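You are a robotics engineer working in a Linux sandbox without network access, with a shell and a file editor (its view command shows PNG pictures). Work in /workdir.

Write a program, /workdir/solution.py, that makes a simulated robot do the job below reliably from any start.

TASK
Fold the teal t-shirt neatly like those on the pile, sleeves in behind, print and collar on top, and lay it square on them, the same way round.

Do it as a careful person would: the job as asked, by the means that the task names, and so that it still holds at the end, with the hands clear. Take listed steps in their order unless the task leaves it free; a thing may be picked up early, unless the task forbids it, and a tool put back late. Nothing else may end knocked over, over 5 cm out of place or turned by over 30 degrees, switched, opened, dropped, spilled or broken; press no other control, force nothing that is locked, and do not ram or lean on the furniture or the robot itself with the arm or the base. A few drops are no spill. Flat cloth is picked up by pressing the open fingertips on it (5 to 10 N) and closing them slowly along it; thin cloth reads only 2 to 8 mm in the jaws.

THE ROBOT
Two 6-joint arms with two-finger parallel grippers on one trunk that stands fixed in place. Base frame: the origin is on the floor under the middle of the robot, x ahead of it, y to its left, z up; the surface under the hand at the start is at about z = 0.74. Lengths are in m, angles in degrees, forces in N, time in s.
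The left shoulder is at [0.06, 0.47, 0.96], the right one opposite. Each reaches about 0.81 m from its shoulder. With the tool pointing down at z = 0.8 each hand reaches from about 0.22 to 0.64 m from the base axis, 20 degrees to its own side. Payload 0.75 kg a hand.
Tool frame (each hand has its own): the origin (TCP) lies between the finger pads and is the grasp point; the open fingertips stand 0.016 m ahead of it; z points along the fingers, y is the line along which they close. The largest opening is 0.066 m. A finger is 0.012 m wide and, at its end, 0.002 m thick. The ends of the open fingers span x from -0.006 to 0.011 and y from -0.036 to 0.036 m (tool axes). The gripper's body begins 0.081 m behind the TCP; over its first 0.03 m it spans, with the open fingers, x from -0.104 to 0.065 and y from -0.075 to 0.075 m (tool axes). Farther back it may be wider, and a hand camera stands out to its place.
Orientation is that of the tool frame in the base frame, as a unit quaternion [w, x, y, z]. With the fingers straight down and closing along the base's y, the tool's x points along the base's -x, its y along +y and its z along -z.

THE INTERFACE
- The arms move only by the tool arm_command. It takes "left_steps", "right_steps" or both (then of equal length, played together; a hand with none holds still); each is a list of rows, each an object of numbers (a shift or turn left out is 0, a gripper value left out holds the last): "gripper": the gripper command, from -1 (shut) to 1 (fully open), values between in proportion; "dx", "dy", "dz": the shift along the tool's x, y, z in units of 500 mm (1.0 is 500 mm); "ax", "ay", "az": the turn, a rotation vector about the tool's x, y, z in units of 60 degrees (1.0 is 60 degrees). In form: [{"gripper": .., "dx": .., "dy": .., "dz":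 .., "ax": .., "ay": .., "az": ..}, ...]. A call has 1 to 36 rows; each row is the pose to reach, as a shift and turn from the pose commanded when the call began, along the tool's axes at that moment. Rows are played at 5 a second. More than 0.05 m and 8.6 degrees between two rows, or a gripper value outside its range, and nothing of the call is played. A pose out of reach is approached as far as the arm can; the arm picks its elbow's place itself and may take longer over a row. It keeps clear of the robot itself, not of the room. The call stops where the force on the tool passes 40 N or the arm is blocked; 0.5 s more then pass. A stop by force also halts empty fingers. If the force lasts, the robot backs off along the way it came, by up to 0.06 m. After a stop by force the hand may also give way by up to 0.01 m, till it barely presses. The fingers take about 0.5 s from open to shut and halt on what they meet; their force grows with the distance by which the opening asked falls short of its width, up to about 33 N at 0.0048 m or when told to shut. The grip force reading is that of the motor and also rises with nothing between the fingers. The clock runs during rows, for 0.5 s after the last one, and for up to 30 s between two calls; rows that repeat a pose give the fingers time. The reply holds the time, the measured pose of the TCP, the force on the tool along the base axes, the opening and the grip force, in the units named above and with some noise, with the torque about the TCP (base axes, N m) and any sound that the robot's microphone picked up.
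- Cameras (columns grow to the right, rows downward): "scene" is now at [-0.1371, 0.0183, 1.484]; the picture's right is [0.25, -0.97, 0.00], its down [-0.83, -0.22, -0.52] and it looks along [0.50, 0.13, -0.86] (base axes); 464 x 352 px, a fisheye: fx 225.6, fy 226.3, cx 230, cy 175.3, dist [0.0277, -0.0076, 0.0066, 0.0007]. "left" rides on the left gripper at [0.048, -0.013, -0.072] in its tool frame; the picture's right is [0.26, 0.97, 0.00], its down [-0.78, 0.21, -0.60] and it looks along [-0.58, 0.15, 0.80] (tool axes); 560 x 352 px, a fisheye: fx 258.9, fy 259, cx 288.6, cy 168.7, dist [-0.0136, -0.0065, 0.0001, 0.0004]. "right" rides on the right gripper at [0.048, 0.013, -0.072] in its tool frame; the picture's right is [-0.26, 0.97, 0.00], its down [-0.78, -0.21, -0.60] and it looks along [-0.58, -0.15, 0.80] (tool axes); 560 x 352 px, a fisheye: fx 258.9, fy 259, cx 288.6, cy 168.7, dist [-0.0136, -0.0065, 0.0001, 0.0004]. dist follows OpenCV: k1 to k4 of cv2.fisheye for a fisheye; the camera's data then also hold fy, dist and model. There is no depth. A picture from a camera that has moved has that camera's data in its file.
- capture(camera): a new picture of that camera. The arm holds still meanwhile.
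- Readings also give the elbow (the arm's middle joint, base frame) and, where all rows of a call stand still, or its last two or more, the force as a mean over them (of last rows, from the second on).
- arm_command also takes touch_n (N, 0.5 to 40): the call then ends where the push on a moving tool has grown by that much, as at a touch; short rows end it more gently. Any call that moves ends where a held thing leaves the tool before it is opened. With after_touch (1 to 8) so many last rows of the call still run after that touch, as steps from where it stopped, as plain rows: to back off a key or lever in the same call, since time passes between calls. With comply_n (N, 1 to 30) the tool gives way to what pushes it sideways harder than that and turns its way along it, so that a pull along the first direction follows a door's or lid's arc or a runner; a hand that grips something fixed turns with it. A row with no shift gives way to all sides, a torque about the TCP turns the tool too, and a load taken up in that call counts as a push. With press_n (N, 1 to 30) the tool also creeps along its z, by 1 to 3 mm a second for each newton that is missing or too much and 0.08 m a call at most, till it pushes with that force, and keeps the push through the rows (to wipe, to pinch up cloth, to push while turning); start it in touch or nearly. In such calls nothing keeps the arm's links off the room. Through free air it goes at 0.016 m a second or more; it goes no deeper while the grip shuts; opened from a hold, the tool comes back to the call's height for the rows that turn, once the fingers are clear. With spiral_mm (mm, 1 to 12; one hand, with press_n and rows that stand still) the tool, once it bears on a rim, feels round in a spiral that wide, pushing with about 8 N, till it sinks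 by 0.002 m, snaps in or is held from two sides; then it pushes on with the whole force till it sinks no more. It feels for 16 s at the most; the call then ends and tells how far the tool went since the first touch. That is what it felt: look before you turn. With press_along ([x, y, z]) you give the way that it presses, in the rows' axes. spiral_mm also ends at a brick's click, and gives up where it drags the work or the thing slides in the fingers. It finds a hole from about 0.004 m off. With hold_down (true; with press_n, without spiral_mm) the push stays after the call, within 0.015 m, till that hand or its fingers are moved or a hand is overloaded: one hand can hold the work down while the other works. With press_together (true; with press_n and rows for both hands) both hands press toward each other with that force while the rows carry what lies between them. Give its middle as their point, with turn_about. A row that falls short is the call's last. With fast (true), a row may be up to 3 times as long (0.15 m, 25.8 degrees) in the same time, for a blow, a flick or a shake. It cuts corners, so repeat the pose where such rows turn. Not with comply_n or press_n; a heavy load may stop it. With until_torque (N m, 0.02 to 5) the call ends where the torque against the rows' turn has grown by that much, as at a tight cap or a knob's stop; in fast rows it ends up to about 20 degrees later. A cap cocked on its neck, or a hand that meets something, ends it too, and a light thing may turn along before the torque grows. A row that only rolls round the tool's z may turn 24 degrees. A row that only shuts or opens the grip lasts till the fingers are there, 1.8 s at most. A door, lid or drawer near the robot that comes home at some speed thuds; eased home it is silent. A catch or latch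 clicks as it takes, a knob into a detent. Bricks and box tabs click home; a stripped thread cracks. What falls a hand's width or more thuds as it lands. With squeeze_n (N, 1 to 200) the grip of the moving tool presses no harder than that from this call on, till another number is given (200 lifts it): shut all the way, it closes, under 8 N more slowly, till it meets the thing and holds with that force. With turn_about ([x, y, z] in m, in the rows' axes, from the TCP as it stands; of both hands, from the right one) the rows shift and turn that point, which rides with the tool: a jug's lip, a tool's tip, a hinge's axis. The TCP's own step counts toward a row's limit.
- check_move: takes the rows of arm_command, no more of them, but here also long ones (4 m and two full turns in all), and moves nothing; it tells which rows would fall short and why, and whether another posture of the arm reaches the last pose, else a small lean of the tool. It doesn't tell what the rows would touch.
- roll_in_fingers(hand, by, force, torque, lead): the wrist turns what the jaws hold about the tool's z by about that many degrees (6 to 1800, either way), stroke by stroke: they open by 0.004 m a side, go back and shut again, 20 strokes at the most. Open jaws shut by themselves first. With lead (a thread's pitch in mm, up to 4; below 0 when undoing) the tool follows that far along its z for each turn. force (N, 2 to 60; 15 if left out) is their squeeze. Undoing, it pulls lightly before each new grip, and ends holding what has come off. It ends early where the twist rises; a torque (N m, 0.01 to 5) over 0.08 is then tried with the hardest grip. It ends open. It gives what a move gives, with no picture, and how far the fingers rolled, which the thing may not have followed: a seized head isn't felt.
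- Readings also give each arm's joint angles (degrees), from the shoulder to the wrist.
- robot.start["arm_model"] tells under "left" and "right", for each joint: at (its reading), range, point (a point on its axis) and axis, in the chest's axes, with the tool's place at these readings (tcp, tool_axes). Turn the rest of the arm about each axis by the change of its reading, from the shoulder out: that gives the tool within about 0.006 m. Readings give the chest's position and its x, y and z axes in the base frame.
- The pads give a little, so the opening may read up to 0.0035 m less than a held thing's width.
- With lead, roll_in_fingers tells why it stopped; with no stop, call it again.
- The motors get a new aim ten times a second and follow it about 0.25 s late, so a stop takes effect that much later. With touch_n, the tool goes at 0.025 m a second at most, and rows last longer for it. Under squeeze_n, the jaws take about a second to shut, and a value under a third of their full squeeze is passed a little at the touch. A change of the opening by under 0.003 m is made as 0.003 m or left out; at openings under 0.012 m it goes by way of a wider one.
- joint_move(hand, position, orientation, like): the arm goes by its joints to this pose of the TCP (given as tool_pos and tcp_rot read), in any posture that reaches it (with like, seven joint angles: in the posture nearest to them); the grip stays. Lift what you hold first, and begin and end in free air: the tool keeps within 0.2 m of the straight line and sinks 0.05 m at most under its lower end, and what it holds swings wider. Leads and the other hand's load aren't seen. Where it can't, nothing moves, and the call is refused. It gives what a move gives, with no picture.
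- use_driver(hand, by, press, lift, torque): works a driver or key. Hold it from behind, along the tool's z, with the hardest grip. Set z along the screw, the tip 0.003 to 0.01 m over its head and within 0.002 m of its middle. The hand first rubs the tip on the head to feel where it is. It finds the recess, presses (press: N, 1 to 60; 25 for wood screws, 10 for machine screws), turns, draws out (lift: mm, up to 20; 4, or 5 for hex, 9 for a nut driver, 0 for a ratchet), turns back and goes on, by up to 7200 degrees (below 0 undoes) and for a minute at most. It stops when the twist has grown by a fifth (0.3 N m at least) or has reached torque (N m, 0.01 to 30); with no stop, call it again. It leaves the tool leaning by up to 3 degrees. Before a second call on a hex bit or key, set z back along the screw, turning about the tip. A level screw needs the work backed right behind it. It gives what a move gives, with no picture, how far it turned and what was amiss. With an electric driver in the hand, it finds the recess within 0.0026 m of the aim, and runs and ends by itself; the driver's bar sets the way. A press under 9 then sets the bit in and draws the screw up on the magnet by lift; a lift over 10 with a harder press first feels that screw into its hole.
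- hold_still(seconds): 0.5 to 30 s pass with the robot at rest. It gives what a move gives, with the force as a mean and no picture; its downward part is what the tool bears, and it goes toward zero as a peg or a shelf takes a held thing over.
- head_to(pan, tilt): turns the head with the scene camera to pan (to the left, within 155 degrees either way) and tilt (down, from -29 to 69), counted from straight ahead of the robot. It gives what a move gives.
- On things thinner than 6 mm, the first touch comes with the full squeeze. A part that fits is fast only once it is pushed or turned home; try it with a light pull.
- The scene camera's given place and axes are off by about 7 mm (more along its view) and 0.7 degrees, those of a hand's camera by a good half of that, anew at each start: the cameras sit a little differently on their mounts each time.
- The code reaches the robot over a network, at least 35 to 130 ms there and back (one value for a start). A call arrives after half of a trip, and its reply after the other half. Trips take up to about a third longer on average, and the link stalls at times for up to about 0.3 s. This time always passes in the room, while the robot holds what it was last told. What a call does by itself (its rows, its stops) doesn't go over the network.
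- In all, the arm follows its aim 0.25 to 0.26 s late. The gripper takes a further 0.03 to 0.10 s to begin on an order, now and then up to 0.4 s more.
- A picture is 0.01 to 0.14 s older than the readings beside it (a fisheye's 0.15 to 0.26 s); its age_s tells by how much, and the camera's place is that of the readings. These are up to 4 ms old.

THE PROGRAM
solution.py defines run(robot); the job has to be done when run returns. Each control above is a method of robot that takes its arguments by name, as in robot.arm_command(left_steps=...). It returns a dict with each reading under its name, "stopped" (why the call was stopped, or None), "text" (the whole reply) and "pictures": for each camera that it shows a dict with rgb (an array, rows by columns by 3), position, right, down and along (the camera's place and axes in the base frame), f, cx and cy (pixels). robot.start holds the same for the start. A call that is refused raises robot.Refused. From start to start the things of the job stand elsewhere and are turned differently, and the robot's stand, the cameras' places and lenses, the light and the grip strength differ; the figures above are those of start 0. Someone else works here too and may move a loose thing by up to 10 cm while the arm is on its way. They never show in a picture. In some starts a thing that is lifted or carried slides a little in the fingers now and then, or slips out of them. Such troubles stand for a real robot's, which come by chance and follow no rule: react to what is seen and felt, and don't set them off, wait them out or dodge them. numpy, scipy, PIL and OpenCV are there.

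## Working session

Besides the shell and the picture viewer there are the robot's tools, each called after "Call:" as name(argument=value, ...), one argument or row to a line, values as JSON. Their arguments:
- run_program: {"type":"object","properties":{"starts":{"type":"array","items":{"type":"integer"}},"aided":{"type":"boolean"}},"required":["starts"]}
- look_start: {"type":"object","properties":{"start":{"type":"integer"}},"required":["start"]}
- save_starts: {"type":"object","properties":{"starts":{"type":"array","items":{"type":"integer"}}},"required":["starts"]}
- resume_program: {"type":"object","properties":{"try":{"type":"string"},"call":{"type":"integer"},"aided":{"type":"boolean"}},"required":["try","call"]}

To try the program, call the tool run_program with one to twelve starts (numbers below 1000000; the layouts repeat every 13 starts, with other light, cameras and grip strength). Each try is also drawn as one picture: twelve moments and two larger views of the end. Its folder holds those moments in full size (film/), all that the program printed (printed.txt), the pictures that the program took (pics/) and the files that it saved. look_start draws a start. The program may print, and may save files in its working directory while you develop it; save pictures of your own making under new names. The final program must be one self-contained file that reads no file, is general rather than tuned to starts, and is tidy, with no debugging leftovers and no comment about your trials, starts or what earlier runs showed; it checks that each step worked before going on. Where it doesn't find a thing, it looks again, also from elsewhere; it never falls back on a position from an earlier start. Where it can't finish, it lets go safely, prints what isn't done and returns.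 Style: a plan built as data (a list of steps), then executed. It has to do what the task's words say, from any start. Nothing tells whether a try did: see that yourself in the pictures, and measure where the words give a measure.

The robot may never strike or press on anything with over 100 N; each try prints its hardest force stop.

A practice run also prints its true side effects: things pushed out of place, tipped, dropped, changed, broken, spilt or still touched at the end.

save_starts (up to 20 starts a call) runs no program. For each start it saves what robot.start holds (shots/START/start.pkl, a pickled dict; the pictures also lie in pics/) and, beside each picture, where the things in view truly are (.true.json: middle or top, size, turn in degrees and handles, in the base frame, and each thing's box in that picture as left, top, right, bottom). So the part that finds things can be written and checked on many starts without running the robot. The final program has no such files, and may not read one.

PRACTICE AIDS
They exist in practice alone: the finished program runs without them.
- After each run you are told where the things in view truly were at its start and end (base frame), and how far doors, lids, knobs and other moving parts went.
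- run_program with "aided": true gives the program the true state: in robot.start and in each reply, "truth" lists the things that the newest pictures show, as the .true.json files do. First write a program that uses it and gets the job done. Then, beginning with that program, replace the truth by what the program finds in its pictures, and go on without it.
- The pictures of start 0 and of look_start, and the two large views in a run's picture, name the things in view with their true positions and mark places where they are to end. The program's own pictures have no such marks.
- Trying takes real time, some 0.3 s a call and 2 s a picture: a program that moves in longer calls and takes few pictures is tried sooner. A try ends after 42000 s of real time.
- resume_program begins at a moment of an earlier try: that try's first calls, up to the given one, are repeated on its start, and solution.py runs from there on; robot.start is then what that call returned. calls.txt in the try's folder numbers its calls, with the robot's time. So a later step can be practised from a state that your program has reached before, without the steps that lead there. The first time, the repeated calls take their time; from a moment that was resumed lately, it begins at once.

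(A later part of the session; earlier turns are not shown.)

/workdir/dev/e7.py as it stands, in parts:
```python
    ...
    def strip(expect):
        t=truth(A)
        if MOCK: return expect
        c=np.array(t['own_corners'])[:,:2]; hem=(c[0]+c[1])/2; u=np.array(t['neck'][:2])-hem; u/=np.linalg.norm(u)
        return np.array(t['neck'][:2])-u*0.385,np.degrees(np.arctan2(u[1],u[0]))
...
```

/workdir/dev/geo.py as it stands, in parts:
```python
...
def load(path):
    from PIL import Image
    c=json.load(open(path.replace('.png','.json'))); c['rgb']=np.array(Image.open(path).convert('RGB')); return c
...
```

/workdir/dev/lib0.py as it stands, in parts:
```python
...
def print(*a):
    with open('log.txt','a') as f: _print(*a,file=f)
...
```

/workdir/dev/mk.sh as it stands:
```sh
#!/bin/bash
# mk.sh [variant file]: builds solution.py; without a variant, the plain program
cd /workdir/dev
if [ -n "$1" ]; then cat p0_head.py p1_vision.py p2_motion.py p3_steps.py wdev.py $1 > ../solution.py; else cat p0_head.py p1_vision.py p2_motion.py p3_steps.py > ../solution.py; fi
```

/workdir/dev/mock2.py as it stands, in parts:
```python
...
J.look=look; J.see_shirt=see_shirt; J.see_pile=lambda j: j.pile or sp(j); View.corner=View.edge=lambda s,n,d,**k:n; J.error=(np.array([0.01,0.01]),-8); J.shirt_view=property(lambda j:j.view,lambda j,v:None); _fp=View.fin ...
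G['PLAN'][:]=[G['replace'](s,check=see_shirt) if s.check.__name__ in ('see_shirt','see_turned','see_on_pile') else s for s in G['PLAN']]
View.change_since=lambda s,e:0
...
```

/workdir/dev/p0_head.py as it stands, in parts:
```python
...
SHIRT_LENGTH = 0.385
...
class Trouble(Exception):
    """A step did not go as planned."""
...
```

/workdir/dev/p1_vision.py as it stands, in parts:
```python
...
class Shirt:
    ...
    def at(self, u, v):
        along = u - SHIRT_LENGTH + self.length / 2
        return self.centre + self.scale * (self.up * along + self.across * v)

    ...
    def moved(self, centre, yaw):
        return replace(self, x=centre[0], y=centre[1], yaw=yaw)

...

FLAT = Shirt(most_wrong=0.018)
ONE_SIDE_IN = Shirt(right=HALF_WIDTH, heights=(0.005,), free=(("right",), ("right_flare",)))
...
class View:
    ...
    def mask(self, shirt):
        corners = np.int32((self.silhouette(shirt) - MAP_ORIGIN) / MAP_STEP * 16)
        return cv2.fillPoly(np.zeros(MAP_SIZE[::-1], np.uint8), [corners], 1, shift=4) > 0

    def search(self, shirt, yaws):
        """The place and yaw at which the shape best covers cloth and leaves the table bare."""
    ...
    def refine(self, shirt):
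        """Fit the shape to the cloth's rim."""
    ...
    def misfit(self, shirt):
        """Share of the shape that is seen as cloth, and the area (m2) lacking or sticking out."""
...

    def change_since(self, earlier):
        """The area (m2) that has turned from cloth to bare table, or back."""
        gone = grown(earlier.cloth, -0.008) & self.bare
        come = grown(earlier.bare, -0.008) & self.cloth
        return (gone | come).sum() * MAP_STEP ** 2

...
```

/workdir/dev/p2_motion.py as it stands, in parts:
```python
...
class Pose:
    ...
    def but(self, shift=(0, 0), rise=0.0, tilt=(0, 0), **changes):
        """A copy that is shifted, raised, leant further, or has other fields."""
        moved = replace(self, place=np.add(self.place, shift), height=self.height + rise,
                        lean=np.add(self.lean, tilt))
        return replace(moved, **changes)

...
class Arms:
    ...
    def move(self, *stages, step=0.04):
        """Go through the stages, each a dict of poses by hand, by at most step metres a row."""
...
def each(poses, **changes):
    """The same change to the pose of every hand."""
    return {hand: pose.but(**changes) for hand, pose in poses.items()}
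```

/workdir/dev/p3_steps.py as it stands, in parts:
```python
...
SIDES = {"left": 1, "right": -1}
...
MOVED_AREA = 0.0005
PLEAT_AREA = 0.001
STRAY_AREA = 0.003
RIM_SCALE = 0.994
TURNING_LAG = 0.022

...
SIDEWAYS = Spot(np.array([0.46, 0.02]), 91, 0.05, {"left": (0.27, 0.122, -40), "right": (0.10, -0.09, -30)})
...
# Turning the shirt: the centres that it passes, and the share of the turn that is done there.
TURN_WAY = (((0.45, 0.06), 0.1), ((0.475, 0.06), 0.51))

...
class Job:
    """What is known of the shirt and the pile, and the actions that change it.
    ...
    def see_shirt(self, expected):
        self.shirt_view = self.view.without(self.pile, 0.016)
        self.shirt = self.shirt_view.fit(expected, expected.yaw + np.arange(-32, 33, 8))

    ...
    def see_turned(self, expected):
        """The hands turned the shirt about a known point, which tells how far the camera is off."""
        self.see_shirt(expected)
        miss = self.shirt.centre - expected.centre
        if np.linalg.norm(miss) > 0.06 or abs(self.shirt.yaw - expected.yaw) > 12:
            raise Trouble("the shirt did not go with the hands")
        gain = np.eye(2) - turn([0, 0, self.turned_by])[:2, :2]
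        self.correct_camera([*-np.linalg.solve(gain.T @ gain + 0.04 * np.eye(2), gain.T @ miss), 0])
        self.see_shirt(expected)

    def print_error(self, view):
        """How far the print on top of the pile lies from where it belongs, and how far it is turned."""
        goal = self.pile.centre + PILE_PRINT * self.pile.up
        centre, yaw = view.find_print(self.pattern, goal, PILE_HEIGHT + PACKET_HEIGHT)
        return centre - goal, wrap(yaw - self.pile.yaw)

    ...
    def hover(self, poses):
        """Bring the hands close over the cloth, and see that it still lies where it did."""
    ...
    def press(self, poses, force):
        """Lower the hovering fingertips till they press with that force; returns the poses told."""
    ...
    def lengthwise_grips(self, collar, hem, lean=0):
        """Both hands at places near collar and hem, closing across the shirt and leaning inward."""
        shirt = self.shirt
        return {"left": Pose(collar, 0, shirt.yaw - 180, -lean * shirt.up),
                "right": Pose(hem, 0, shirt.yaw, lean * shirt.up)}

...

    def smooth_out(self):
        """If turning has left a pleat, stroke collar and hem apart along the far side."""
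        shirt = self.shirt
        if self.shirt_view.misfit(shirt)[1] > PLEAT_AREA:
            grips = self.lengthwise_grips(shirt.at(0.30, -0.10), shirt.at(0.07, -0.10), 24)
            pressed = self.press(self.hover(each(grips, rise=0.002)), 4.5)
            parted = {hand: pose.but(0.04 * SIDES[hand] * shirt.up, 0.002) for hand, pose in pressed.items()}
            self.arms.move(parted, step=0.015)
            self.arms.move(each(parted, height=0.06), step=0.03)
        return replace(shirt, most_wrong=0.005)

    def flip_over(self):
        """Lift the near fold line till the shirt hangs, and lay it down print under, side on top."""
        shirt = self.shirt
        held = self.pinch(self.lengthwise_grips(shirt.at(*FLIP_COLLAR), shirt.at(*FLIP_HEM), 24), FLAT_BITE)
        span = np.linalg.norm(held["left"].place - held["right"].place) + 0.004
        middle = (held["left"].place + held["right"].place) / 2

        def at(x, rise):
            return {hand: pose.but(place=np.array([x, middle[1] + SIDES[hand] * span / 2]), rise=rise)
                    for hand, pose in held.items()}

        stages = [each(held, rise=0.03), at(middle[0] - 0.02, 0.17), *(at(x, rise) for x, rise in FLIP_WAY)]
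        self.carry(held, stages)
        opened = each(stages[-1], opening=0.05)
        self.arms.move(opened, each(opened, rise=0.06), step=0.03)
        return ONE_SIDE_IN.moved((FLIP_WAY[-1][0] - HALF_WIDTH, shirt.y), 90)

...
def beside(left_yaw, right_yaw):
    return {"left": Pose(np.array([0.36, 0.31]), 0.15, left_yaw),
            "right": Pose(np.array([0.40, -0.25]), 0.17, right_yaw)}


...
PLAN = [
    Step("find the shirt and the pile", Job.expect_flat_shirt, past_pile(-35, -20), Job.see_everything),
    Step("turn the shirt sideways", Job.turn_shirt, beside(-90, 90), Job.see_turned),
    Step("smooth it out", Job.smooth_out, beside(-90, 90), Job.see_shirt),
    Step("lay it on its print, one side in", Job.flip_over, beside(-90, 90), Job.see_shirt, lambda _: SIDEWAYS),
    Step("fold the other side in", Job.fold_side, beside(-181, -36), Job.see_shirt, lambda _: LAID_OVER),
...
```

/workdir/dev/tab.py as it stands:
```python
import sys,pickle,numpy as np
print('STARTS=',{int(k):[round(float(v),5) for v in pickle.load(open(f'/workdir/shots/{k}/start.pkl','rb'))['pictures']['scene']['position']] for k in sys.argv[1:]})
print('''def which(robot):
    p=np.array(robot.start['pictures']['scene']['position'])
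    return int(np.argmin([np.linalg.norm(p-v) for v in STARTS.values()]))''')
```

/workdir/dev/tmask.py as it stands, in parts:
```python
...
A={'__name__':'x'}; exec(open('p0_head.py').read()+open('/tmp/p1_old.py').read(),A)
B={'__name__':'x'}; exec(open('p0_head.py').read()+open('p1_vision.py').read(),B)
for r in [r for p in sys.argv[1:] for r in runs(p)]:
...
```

Call:
run_program(
  starts=[166,179,192,205,218,231,244,257,270,283,296,309],
  aided=true,
)

```text
start 166: the program ran to its end; ended at 30 s after 20 calls; force stops 0; side effects: none; picture: runs/022_start166/film.png
truly, at the start (base frame, m): teal t-shirt middle [0.428, 0.04, 0.742], its own corners (two of the hem, then the upper outer ends) [[0.189, 0.127, 0.742], [0.275, -0.162, 0.742], [0.591, -0.152, 0.743], [0.46, 0.29, 0.743]], the middle of its top edge [0.601, 0.091, 0.742], 100% lying open; folded teal t-shirt middle [0.351, -0.337, 0.791], turned -114.0 degrees; folded teal t-shirt middle [0.35, -0.334, 0.77], turned -113.0 degrees; folded teal t-shirt middle [0.342, -0.337, 0.75], turned -116.0 degrees
truly, at the end (base frame, m): teal t-shirt middle [0.46, 0.032, 0.742], its own corners (two of the hem, then the upper outer ends) [[0.304, -0.164, 0.742], [0.597, -0.174, 0.745], [0.688, 0.115, 0.743], [0.238, 0.142, 0.742]], the middle of its top edge [0.47, 0.211, 0.742], 100% lying open; folded teal t-shirt middle [0.351, -0.337, 0.791], turned -114.0 degrees; folded teal t-shirt middle [0.35, -0.334, 0.77], turned -113.0 degrees; folded teal t-shirt middle [0.342, -0.337, 0.75], turned -116.0 degrees
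The shirt lies folded on the pile.

start 179: the program ran to its end; ended at 66 s after 49 calls; force stops 0; side effects: none; picture: runs/022_start179/film.png
truly, at the start (base frame, m): teal t-shirt middle [0.428, 0.04, 0.742], its own corners (two of the hem, then the upper outer ends) [[0.189, 0.127, 0.742], [0.275, -0.162, 0.742], [0.591, -0.152, 0.743], [0.46, 0.29, 0.743]], the middle of its top edge [0.601, 0.091, 0.742], 100% lying open; folded teal t-shirt middle [0.351, -0.337, 0.791], turned -114.0 degrees; folded teal t-shirt middle [0.35, -0.334, 0.77], turned -113.0 degrees; folded teal t-shirt middle [0.342, -0.337, 0.75], turned -116.0 degrees
truly, at the end (base frame, m): teal t-shirt middle [0.458, 0.049, 0.745], its own corners (two of the hem, then the upper outer ends) [[0.328, -0.124, 0.742], [0.627, -0.097, 0.742], [0.675, 0.075, 0.742], [0.227, 0.133, 0.741]], the middle of its top edge [0.462, 0.193, 0.742], 84% lying open; folded teal t-shirt middle [0.351, -0.337, 0.791], turned -114.0 degrees; folded teal t-shirt middle [0.35, -0.334, 0.77], turned -113.0 degrees; folded teal t-shirt middle [0.342, -0.337, 0.75], turned -116.0 degrees
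Could not turn the shirt sideways: the cloth is not seen in the shape that it should have. Trying again.
Could not turn the shirt sideways: the cloth is not seen in the shape that it should have. Trying again.
Stopped: the cloth is not seen in the shape that it should have. Not done: turn the shirt sideways; smooth it out.

start 192: the program ran to its end; ended at 32 s after 21 calls; force stops 0; side effects: none; picture: runs/022_start192/film.png
truly, at the start (base frame, m): teal t-shirt middle [0.428, 0.04, 0.742], its own corners (two of the hem, then the upper outer ends) [[0.189, 0.127, 0.742], [0.275, -0.162, 0.742], [0.591, -0.152, 0.743], [0.46, 0.29, 0.743]], the middle of its top edge [0.601, 0.092, 0.742], 100% lying open; folded teal t-shirt middle [0.351, -0.337, 0.791], turned -114.0 degrees; folded teal t-shirt middle [0.35, -0.333, 0.77], turned -113.0 degrees; folded teal t-shirt middle [0.342, -0.337, 0.75], turned -116.0 degrees
truly, at the end (base frame, m): teal t-shirt middle [0.451, 0.027, 0.742], its own corners (two of the hem, then the upper outer ends) [[0.3, -0.171, 0.742], [0.596, -0.176, 0.746], [0.675, 0.112, 0.743], [0.227, 0.13, 0.741]], the middle of its top edge [0.458, 0.206, 0.742], 100% lying open; folded teal t-shirt middle [0.351, -0.337, 0.791], turned -114.0 degrees; folded teal t-shirt middle [0.35, -0.333, 0.77], turned -113.0 degrees; folded teal t-shirt middle [0.342, -0.337, 0.75], turned -116.0 degrees
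The shirt lies folded on the pile.

start 205: the program ran to its end; ended at 29 s after 19 calls; force stops 0; side effects: none; picture: runs/022_start205/film.png
truly, at the start (base frame, m): teal t-shirt middle [0.428, 0.04, 0.742], its own corners (two of the hem, then the upper outer ends) [[0.189, 0.127, 0.742], [0.275, -0.162, 0.742], [0.591, -0.152, 0.743], [0.46, 0.29, 0.743]], the middle of its top edge [0.601, 0.091, 0.742], 100% lying open; folded teal t-shirt middle [0.351, -0.337, 0.791], turned -114.0 degrees; folded teal t-shirt middle [0.35, -0.334, 0.77], turned -113.0 degrees; folded teal t-shirt middle [0.342, -0.337, 0.75], turned -116.0 degrees
truly, at the end (base frame, m): teal t-shirt middle [0.458, 0.037, 0.743], its own corners (two of the hem, then the upper outer ends) [[0.297, -0.149, 0.742], [0.593, -0.174, 0.743], [0.683, 0.116, 0.742], [0.236, 0.134, 0.742]], the middle of its top edge [0.465, 0.215, 0.742], 100% lying open; folded teal t-shirt middle [0.351, -0.337, 0.791], turned -114.0 degrees; folded teal t-shirt middle [0.35, -0.334, 0.77], turned -113.0 degrees; folded teal t-shirt middle [0.342, -0.337, 0.75], turned -116.0 degrees
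The shirt lies folded on the pile.

start 218: the program ran to its end; ended at 29 s after 19 calls; force stops 0; side effects: none; picture: runs/022_start218/film.png
truly, at the start (base frame, m): teal t-shirt middle [0.428, 0.04, 0.742], its own corners (two of the hem, then the upper outer ends) [[0.189, 0.127, 0.742], [0.275, -0.162, 0.742], [0.591, -0.152, 0.743], [0.46, 0.29, 0.743]], the middle of its top edge [0.601, 0.091, 0.742], 100% lying open; folded teal t-shirt middle [0.351, -0.337, 0.791], turned -114.0 degrees; folded teal t-shirt middle [0.35, -0.334, 0.77], turned -113.0 degrees; folded teal t-shirt middle [0.342, -0.337, 0.75], turned -116.0 degrees
truly, at the end (base frame, m): teal t-shirt middle [0.453, 0.031, 0.742], its own corners (two of the hem, then the upper outer ends) [[0.295, -0.162, 0.742], [0.593, -0.178, 0.742], [0.678, 0.111, 0.742], [0.234, 0.146, 0.742]], the middle of its top edge [0.465, 0.21, 0.742], 100% lying open; folded teal t-shirt middle [0.351, -0.337, 0.791], turned -114.0 degrees; folded teal t-shirt middle [0.35, -0.334, 0.77], turned -113.0 degrees; folded teal t-shirt middle [0.342, -0.337, 0.75], turned -116.0 degrees
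The shirt lies folded on the pile.

start 231: the program ran to its end; ended at 30 s after 19 calls; force stops 0; side effects: none; picture: runs/022_start231/film.png
truly, at the start (base frame, m): teal t-shirt middle [0.428, 0.04, 0.742], its own corners (two of the hem, then the upper outer ends) [[0.189, 0.127, 0.742], [0.275, -0.162, 0.742], [0.591, -0.152, 0.743], [0.46, 0.29, 0.743]], the middle of its top edge [0.601, 0.091, 0.742], 100% lying open; folded teal t-shirt middle [0.351, -0.337, 0.791], turned -114.0 degrees; folded teal t-shirt middle [0.35, -0.334, 0.77], turned -113.0 degrees; folded teal t-shirt middle [0.342, -0.337, 0.75], turned -116.0 degrees
truly, at the end (base frame, m): teal t-shirt middle [0.445, 0.039, 0.743], its own corners (two of the hem, then the upper outer ends) [[0.281, -0.142, 0.742], [0.576, -0.175, 0.743], [0.671, 0.109, 0.742], [0.226, 0.144, 0.741]], the middle of its top edge [0.457, 0.218, 0.742], 100% lying open; folded teal t-shirt middle [0.351, -0.337, 0.791], turned -114.0 degrees; folded teal t-shirt middle [0.35, -0.334, 0.77], turned -113.0 degrees; folded teal t-shirt middle [0.342, -0.337, 0.75], turned -116.0 degrees
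The shirt lies folded on the pile.

start 244: the program ran to its end; ended at 29 s after 19 calls; force stops 0; side effects: none; picture: runs/022_start244/film.png
truly, at the start (base frame, m): teal t-shirt middle [0.428, 0.04, 0.742], its own corners (two of the hem, then the upper outer ends) [[0.189, 0.127, 0.742], [0.275, -0.162, 0.742], [0.591, -0.152, 0.743], [0.46, 0.29, 0.743]], the middle of its top edge [0.601, 0.091, 0.742], 100% lying open; folded teal t-shirt middle [0.351, -0.337, 0.791], turned -114.0 degrees; folded teal t-shirt middle [0.35, -0.334, 0.77], turned -113.0 degrees; folded teal t-shirt middle [0.342, -0.337, 0.75], turned -116.0 degrees
truly, at the end (base frame, m): teal t-shirt middle [0.485, 0.029, 0.742], its own corners (two of the hem, then the upper outer ends) [[0.331, -0.165, 0.742], [0.626, -0.179, 0.743], [0.709, 0.102, 0.742], [0.263, 0.136, 0.741]], the middle of its top edge [0.495, 0.209, 0.742], 100% lying open; folded teal t-shirt middle [0.351, -0.337, 0.791], turned -114.0 degrees; folded teal t-shirt middle [0.35, -0.334, 0.77], turned -113.0 degrees; folded teal t-shirt middle [0.342, -0.337, 0.75], turned -116.0 degrees
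The shirt lies folded on the pile.

start 257: the program ran to its end; ended at 48 s after 36 calls; force stops 0; side effects: none; picture: runs/022_start257/film.png
truly, at the start (base frame, m): teal t-shirt middle [0.428, 0.04, 0.742], its own corners (two of the hem, then the upper outer ends) [[0.189, 0.127, 0.742], [0.275, -0.162, 0.742], [0.591, -0.152, 0.743], [0.46, 0.29, 0.743]], the middle of its top edge [0.601, 0.091, 0.742], 100% lying open; folded teal t-shirt middle [0.351, -0.337, 0.791], turned -114.0 degrees; folded teal t-shirt middle [0.35, -0.334, 0.77], turned -113.0 degrees; folded teal t-shirt middle [0.342, -0.337, 0.75], turned -116.0 degrees
truly, at the end (base frame, m): teal t-shirt middle [0.457, 0.04, 0.744], its own corners (two of the hem, then the upper outer ends) [[0.288, -0.125, 0.742], [0.579, -0.169, 0.745], [0.68, 0.121, 0.742], [0.241, 0.119, 0.741]], the middle of its top edge [0.463, 0.211, 0.742], 94% lying open; folded teal t-shirt middle [0.351, -0.337, 0.791], turned -114.0 degrees; folded teal t-shirt middle [0.35, -0.334, 0.77], turned -113.0 degrees; folded teal t-shirt middle [0.342, -0.337, 0.75], turned -116.0 degrees
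Could not smooth it out: the cloth is not seen in the shape that it should have. Trying again.
The shirt lies folded on the pile.

start 270: the program ran to its end; ended at 35 s after 24 calls; force stops 0; side effects: none; picture: runs/022_start270/film.png
truly, at the start (base frame, m): teal t-shirt middle [0.428, 0.04, 0.742], its own corners (two of the hem, then the upper outer ends) [[0.189, 0.127, 0.742], [0.275, -0.162, 0.742], [0.591, -0.152, 0.743], [0.46, 0.29, 0.743]], the middle of its top edge [0.601, 0.091, 0.742], 100% lying open; folded teal t-shirt middle [0.351, -0.337, 0.791], turned -114.0 degrees; folded teal t-shirt middle [0.35, -0.334, 0.77], turned -113.0 degrees; folded teal t-shirt middle [0.342, -0.337, 0.75], turned -116.0 degrees
truly, at the end (base frame, m): teal t-shirt middle [0.461, 0.015, 0.742], its own corners (two of the hem, then the upper outer ends) [[0.297, -0.175, 0.742], [0.591, -0.201, 0.742], [0.69, 0.092, 0.742], [0.243, 0.134, 0.742]], the middle of its top edge [0.476, 0.194, 0.742], 100% lying open; folded teal t-shirt middle [0.351, -0.337, 0.791], turned -114.0 degrees; folded teal t-shirt middle [0.35, -0.334, 0.77], turned -113.0 degrees; folded teal t-shirt middle [0.342, -0.337, 0.75], turned -116.0 degrees
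The shirt lies folded on the pile.

start 283: the program ran to its end; ended at 63 s after 44 calls; force stops 0; side effects: none; picture: runs/022_start283/film.png
truly, at the start (base frame, m): teal t-shirt middle [0.428, 0.04, 0.742], its own corners (two of the hem, then the upper outer ends) [[0.189, 0.127, 0.742], [0.275, -0.162, 0.742], [0.591, -0.152, 0.743], [0.46, 0.29, 0.743]], the middle of its top edge [0.601, 0.091, 0.742], 100% lying open; folded teal t-shirt middle [0.351, -0.337, 0.791], turned -114.0 degrees; folded teal t-shirt middle [0.35, -0.334, 0.77], turned -113.0 degrees; folded teal t-shirt middle [0.342, -0.337, 0.75], turned -116.0 degrees
truly, at the end (base frame, m): teal t-shirt middle [0.454, 0.056, 0.745], its own corners (two of the hem, then the upper outer ends) [[0.338, -0.134, 0.742], [0.628, -0.085, 0.742], [0.67, 0.079, 0.742], [0.223, 0.151, 0.742]], the middle of its top edge [0.46, 0.202, 0.742], 86% lying open; folded teal t-shirt middle [0.351, -0.337, 0.791], turned -114.0 degrees; folded teal t-shirt middle [0.35, -0.334, 0.77], turned -113.0 degrees; folded teal t-shirt middle [0.342, -0.337, 0.75], turned -116.0 degrees
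Could not turn the shirt sideways: the shirt did not go with the hands. Trying again.
Could not turn the shirt sideways: the cloth is not seen in the shape that it should have. Trying again.
Stopped: the cloth is not seen in the shape that it should have. Not done: turn the shirt sideways; smooth it out.

start 296: the program ran to its end; ended at 31 s after 19 calls; force stops 0; side effects: none; picture: runs/022_start296/film.png
truly, at the start (base frame, m): teal t-shirt middle [0.428, 0.04, 0.742], its own corners (two of the hem, then the upper outer ends) [[0.189, 0.127, 0.742], [0.275, -0.162, 0.742], [0.591, -0.152, 0.743], [0.46, 0.29, 0.743]], the middle of its top edge [0.601, 0.091, 0.742], 100% lying open; folded teal t-shirt middle [0.351, -0.337, 0.791], turned -114.0 degrees; folded teal t-shirt middle [0.35, -0.334, 0.77], turned -113.0 degrees; folded teal t-shirt middle [0.342, -0.337, 0.75], turned -116.0 degrees
truly, at the end (base frame, m): teal t-shirt middle [0.46, 0.035, 0.742], its own corners (two of the hem, then the upper outer ends) [[0.315, -0.169, 0.742], [0.611, -0.162, 0.743], [0.681, 0.128, 0.742], [0.232, 0.133, 0.741]], the middle of its top edge [0.461, 0.214, 0.742], 100% lying open; folded teal t-shirt middle [0.351, -0.337, 0.791], turned -114.0 degrees; folded teal t-shirt middle [0.35, -0.334, 0.77], turned -113.0 degrees; folded teal t-shirt middle [0.342, -0.337, 0.75], turned -116.0 degrees
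The shirt lies folded on the pile.

start 309: the program ran to its end; ended at 31 s after 19 calls; force stops 0; side effects: none; picture: runs/022_start309/film.png
truly, at the start (base frame, m): teal t-shirt middle [0.428, 0.04, 0.742], its own corners (two of the hem, then the upper outer ends) [[0.189, 0.127, 0.742], [0.275, -0.162, 0.742], [0.591, -0.152, 0.743], [0.46, 0.29, 0.743]], the middle of its top edge [0.601, 0.092, 0.742], 100% lying open; folded teal t-shirt middle [0.351, -0.337, 0.791], turned -114.0 degrees; folded teal t-shirt middle [0.35, -0.333, 0.77], turned -113.0 degrees; folded teal t-shirt middle [0.342, -0.337, 0.75], turned -116.0 degrees
truly, at the end (base frame, m): teal t-shirt middle [0.47, 0.037, 0.742], its own corners (two of the hem, then the upper outer ends) [[0.31, -0.151, 0.742], [0.606, -0.174, 0.743], [0.695, 0.115, 0.742], [0.248, 0.141, 0.741]], the middle of its top edge [0.48, 0.216, 0.742], 100% lying open; folded teal t-shirt middle [0.351, -0.337, 0.791], turned -114.0 degrees; folded teal t-shirt middle [0.35, -0.333, 0.77], turned -113.0 degrees; folded teal t-shirt middle [0.342, -0.337, 0.75], turned -116.0 degrees
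The shirt lies folded on the pile.
```

```bash
cd /workdir/dev; export XR=0.18,0.74 YR=-0.24,0.30; cat > tw.py <<'E'
import glob,re,sys
for r in sorted(glob.glob(f'../runs/{sys.argv[1]}*'),key=lambda r:int(r.split('start')[1])):
    step=None; out=[]
    for l in open(r+'/log.txt'):
        if l.startswith('variant'): v=l.split()[1]
        if l.startswith('=='): step=l.split()[1]
        if l.startswith('PIC'): tag=l.split()[3]
        if step in('turn_shirt','smooth_out') and l.startswith('TRUTH') and tag=='look': out.append(f"{step[0]}:{(float(re.search(r'top ([0-9.]+)',l)[1])-0.742)*1000:.0f}")
        if step in('turn_shirt','smooth_out') and l.startswith('fit') and 'len=0.385' in l: w=float(l.split()[-1].strip(']')); out[-1]=out[-1].split('/')[0]+f'/{w*1e4:.0f}'
        if step=='turn_shirt' and l.startswith('DONE'): out.append('cor'+l.split('cor')[1].split('dz')[0])
    print(r.split('start')[1],'v',v,*out)
E
python3 tw.py 022; python3 st.py 022 8 0.0028 turn_shirt:look:0 smooth_out:look:0
```

```text
Traceback (most recent call last):
  File "/workdir/dev/tw.py", line 9, in <module>
    if step in('turn_shirt','smooth_out') and l.startswith('fit') and 'len=0.385' in l: w=float(l.split()[-1].strip(']')); out[-1]=out[-1].split('/')[0]+f'/{w*1e4:.0f}'
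                                                                                          ~~~~~^^^^^^^^^^^^^^^^^^^^^^^^^^
ValueError: could not convert string to float: ''
```

View /workdir/dev/t.png

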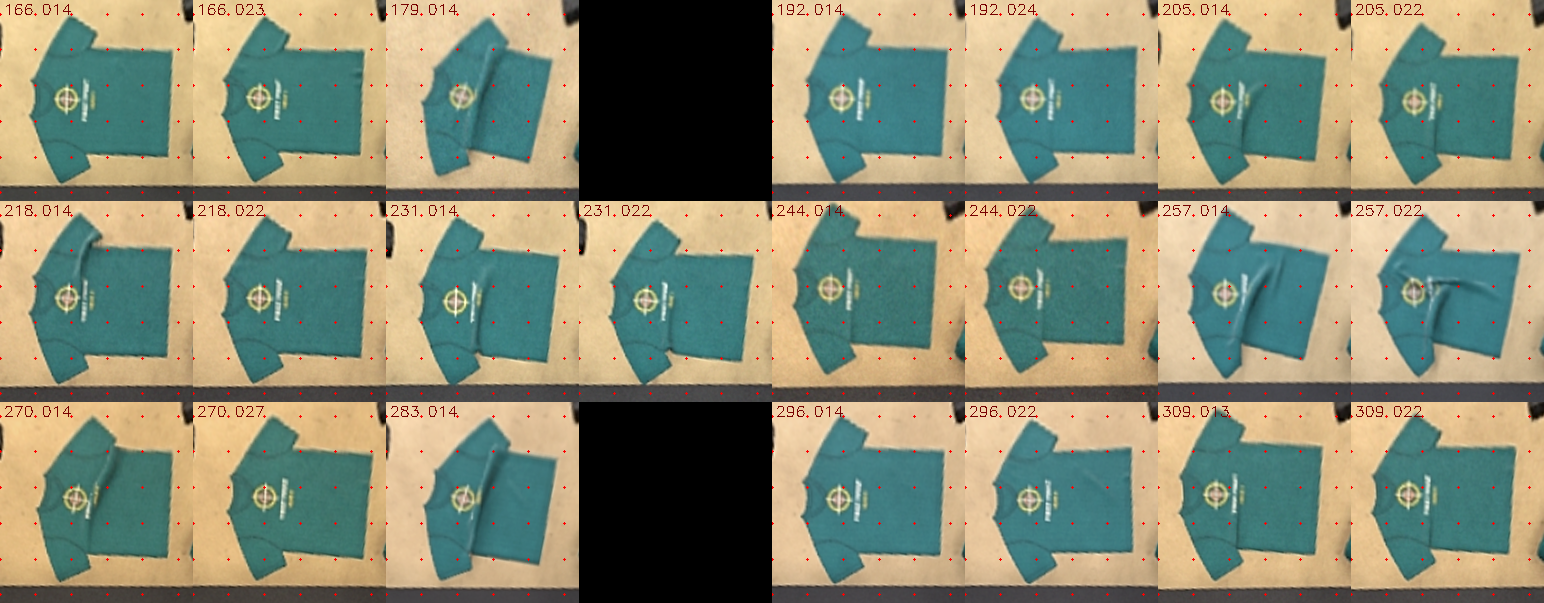

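```bash
cd /workdir/dev; cat geo.py | head -30; cat > tl.py <<'E'
import sys,glob,re,json,os,numpy as np,cv2
G={}; exec(open('p0_head.py').read()+open('p1_vision.py').read(),G)
from geo import load
def pics(r):
    out=[]; step=None; L=open(r+'/log.txt').read().split('\n')
    for i,l in enumerate(L):
        if l.startswith('=='): step=l.split()[1]
        if l.startswith('PIC scene'): m=re.search(r'top ([0-9.]+)',L[i+1]); out.append((step,l.split()[3],float(m[1]) if m else 0))
    return list(zip(out,sorted(glob.glob(r+'/pics/*_scene.png'))[1:]))
for r in sorted(sum((glob.glob(f'../runs/{p}*') for p in sys.argv[1:]),[]),key=lambda r:int(r.split('start')[1])):
    dz=float([l for l in open(r+'/log.txt') if l.startswith('DONE')][0].split('dz')[1].split()[0]); o=[]
    for st in ('turn_shirt','smooth_out'):
        P=[(k,f) for k,f in pics(r) if k[:2]==(st,'look')][:1]
        for k,f in P:
            pic=json.load(open(f[:-4]+'.json')); pic['rgb']=cv2.imread(f)[...,::-1]; pic.setdefault('f',pic.get('fx'))
            v=G['View'](G['Camera'](pic,np.array([0,0,dz,0,0,0.]))); F=G['FLAT']
            s=v.refine(v.search(F,range(60,125,8)))
            o.append(f"{st[0]} top {1000*(k[2]-0.742):2.0f} wrong {v.misfit(s)[1]*1e4:3.0f} short "+' '.join(f'{1000*v.shortfall(s,w):3.0f}' for w in (0.1,-0.1)))
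    print(r.split('start')[1],' | '.join(o))
E
python3 - <<'E'
s=open('p1_vision.py').read()
s=s.replace('''    def change_since(self''','''    def shortfall(self, shirt, v):
        """How much shorter than the shape the cloth is, from hem to shoulder, about the line at v."""
        band = replace(shirt, length=shirt.length + 0.08, half_outline=((0.0, 0.015), (SHIRT_LENGTH, 0.015)))
        band = self.mask(band.moved(shirt.centre + v * shirt.across, shirt.yaw))
        return shirt.length * (1 - (band & self.cloth).sum() / (band & self.mask(shirt)).sum())

    def change_since(self''')
open('p1_vision.py','w').write(s)
E
python3 tl.py 019 020 022
```

```text
import numpy as np, cv2, pickle, json
def project(cam,P):
    P=np.asarray(P,float); d=P-np.asarray(cam['position'])
    x=d@np.asarray(cam['right']);y=d@np.asarray(cam['down']);z=d@np.asarray(cam['along'])
    r=np.hypot(x,y)+1e-12; th=np.arctan2(r,z); k=cam['dist']
    t=th*(1+k[0]*th**2+k[1]*th**4+k[2]*th**6+k[3]*th**8)
    return np.stack([cam['cx']+cam['f']*t*x/r,cam['cy']+cam['fy']*t*y/r],-1)
def top(cam,z=0.742,xr=(0.1,0.9),yr=(-0.7,0.5),res=0.001):
    xs=np.arange(xr[1],xr[0],-res);ys=np.arange(yr[1],yr[0],-res)
    X,Y=np.meshgrid(xs,ys,indexing='ij')
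    uv=project(cam,np.stack([X,Y,np.full_like(X,z)],-1)).astype(np.float32)
    return cv2.remap(cam['rgb'],uv[...,0],uv[...,1],cv2.INTER_CUBIC)
def grid(im,xr=(0.1,0.9),yr=(-0.7,0.5),res=0.001,step=0.1):
    im=im.copy()
    for x in np.arange(np.ceil(xr[0]/step)*step,xr[1],step):
        r=int((xr[1]-x)/res); cv2.line(im,(0,r),(im.shape[1],r),(255,255,255),1); cv2.putText(im,f'{x:.2f}',(0,r-2),0,0.4,(255,0,0))
    for y in np.arange(np.ceil(yr[0]/step)*step,yr[1],step):
        c=int((yr[1]-y)/res); cv2.line(im,(c,0),(c,im.shape[0]),(255,255,255),1); cv2.putText(im,f'{y:.2f}',(c+2,12),0,0.4,(255,0,0))
    return im
def load(path):
    from PIL import Image
    c=json.load(open(path.replace('.png','.json'))); c['rgb']=np.array(Image.open(path).convert('RGB')); return c
def save(p,im):
    cv2.imwrite(p,im[...,::-1] if im.ndim==3 else im)
130 t top  6 wrong   0 short   2  -1
131 t top  6 wrong   1 short   3   1
132 t top  6 wrong   0 short   3   7
133 t top  6 wrong   0 short  -1  -1
134 t top  6 wrong   0 short   4   4
135 t top  6 wrong   0 short   5  -2
136 t top  6 wrong   0 short   0   1
137 t top  6 wrong   2 short   6   5
138 t top  6 wrong   0 short   8   7
140 t top 32 wrong 109 short  20  47
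141 t top  6 wrong   1 short   4   4
142 t top  6 wrong   0 short -12   2
143 t top  6 wrong   0 short  -0   6
144 t top  6 wrong   0 short   4   2
145 t top  6 wrong   0 short   2   1
146 t top  6 wrong   0 short   2   3
147 t top  6 wrong   0 short   6   1
148 t top  6 wrong   0 short  -1   1
149 t top  6 wrong   0 short   3   2
150 t top  6 wrong   1 short   2   4
151 t top  6 wrong   0 short   2   1
153 t top 29 wrong  77 short  13  46
154 t top  6 wrong   0 short   3   4
155 t top  6 wrong   0 short  -3  -1
166 t top  6 wrong   0 short   0   9 | s top  9 wrong   2 short   6   8
179 t top 31 wrong 185 short  58  82
192 t top  6 wrong   0 short   6   1 | s top  9 wrong   9 short   3  12
205 t top 18 wrong   4 short  21   7 | s top 13 wrong  28 short  14   8
218 t top 19 wrong  11 short   6  25 | s top  7 wrong  10 short   6  11
231 t top 18 wrong  26 short  30  12 | s top 16 wrong  16 short  16   8
244 t top  8 wrong   0 short  11   0 | s top  9 wrong  18 short   5   9
257 t top 28 wrong  55 short  55  14 | s top 28 wrong  76 short  52  10
270 t top 29 wrong  41 short   9  51 | s top  8 wrong   1 short   5   6
283 t top 30 wrong 141 short  46  78
296 t top  6 wrong   0 short   5   3 | s top  9 wrong   8 short   5   8
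309 t top 11 wrong   0 short  13   8 | s top 11 wrong   3 short  15   8
```

```bash
cd /workdir/dev; python3 - <<'E'
s=open('p3_steps.py').read()
a=s.index('    def smooth_out(self):'); b=s.index('    def flip_over(self):')
s=s[:a]+'''    def smooth_out(self):
        """If turning has left a pleat, stroke collar and hem apart along the side where it is deepest."""
        shirt = self.shirt
        depth, v = self.deepest_pleat()
        if depth > SLIGHT_PLEAT:
            grips = self.lengthwise_grips(shirt.at(0.30, v), shirt.at(0.07, v), 24)
            pressed = self.press(self.hover(each(grips, rise=0.002)), 4.5)
            parted = {hand: pose.but(SIDES[hand] * (depth / 2 + 0.012) * shirt.up, 0.002)
                      for hand, pose in pressed.items()}
            self.arms.move(parted, step=0.015)
            self.arms.move(each(parted, height=0.06), step=0.03)
        return shirt

'''+s[b:]
s=s.replace('''    def print_error(self, view):''','''    def deepest_pleat(self):
        """The length of cloth that a pleat takes up, and the v of the side where that is most."""
        return max((self.shirt_view.shortfall(self.shirt, v), v) for v in (-0.1, 0.1))

    def see_smooth(self, expected):
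        self.see_shirt(expected)
        if self.deepest_pleat()[0] > 1.5 * SLIGHT_PLEAT:
            raise Trouble("a pleat is left")

    def print_error(self, view):''')
s=s.replace("PLEAT_AREA = 0.001\nSTRAY_AREA = 0.003\n","STRAY_AREA = 0.003\nSLIGHT_PLEAT = 0.016\n")
s=s.replace("Job.smooth_out, beside(-90, 90), Job.see_shirt)","Job.smooth_out, beside(-90, 90), Job.see_smooth)")
s=s.replace("abs(self.shirt.yaw - expected.yaw) > 12","abs(self.shirt.yaw - expected.yaw) > 20")
s=s.replace("TURN_WAY = (((0.45, 0.06), 0.1), ((0.475, 0.06), 0.51))","TURN_WAY = (((0.45, 0.11), 0.05), ((0.475, 0.095), 0.45))")
open('p3_steps.py','w').write(s)
E
sed -i 's/FLAT = Shirt(most_wrong=0.018)/FLAT = Shirt(most_wrong=0.02)/' p1_vision.py
echo "_wrap(Job,'deepest_pleat',after=lambda s,r:note('pleat',r))" > /tmp/l; sed -i "/^_wrap(Job,'carry')/r /tmp/l" wdev.py
sed -i "s/'see_shirt','see_turned',/'see_shirt','see_turned','see_smooth',/; s/^View.change_since=.*/View.change_since=lambda s,e:0; View.shortfall=lambda s,sh,v:0.05+0.01*v*float(os.environ.get('SIDE',-1))/" mock2.py
python3 tab.py 166 179 192 205 218 231 244 257 270 283 296 309 > v22.py
cat >> v22.py <<'E'
layout=which
PLAN[:]=PLAN[:3]
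def variant(k):
    H=SIDEWAYS.holds; OLD=(((0.45, 0.06), 0.1), ((0.475, 0.06), 0.51))
    globals().update([dict(),
      dict(SIDEWAYS=replace(SIDEWAYS,holds={**H,'right':(0.065,-0.09,-30)}),TURN_WAY=OLD),
      dict(SIDEWAYS=replace(SIDEWAYS,holds={'left':(0.31,0.09,-40),'right':(0.08,-0.06,-30)}),TURN_WAY=OLD),
      ][k%3])
E
./mk.sh v22.py; cd ..; python3 dev/mock2.py 166 179 192 | cut -c1-250;  SIDE=1 python3 dev/mock2.py 166 | cut -c1-250
```

```text
166 time 26; 179 time 26; 192 time 24; 
166 time 25; 
```

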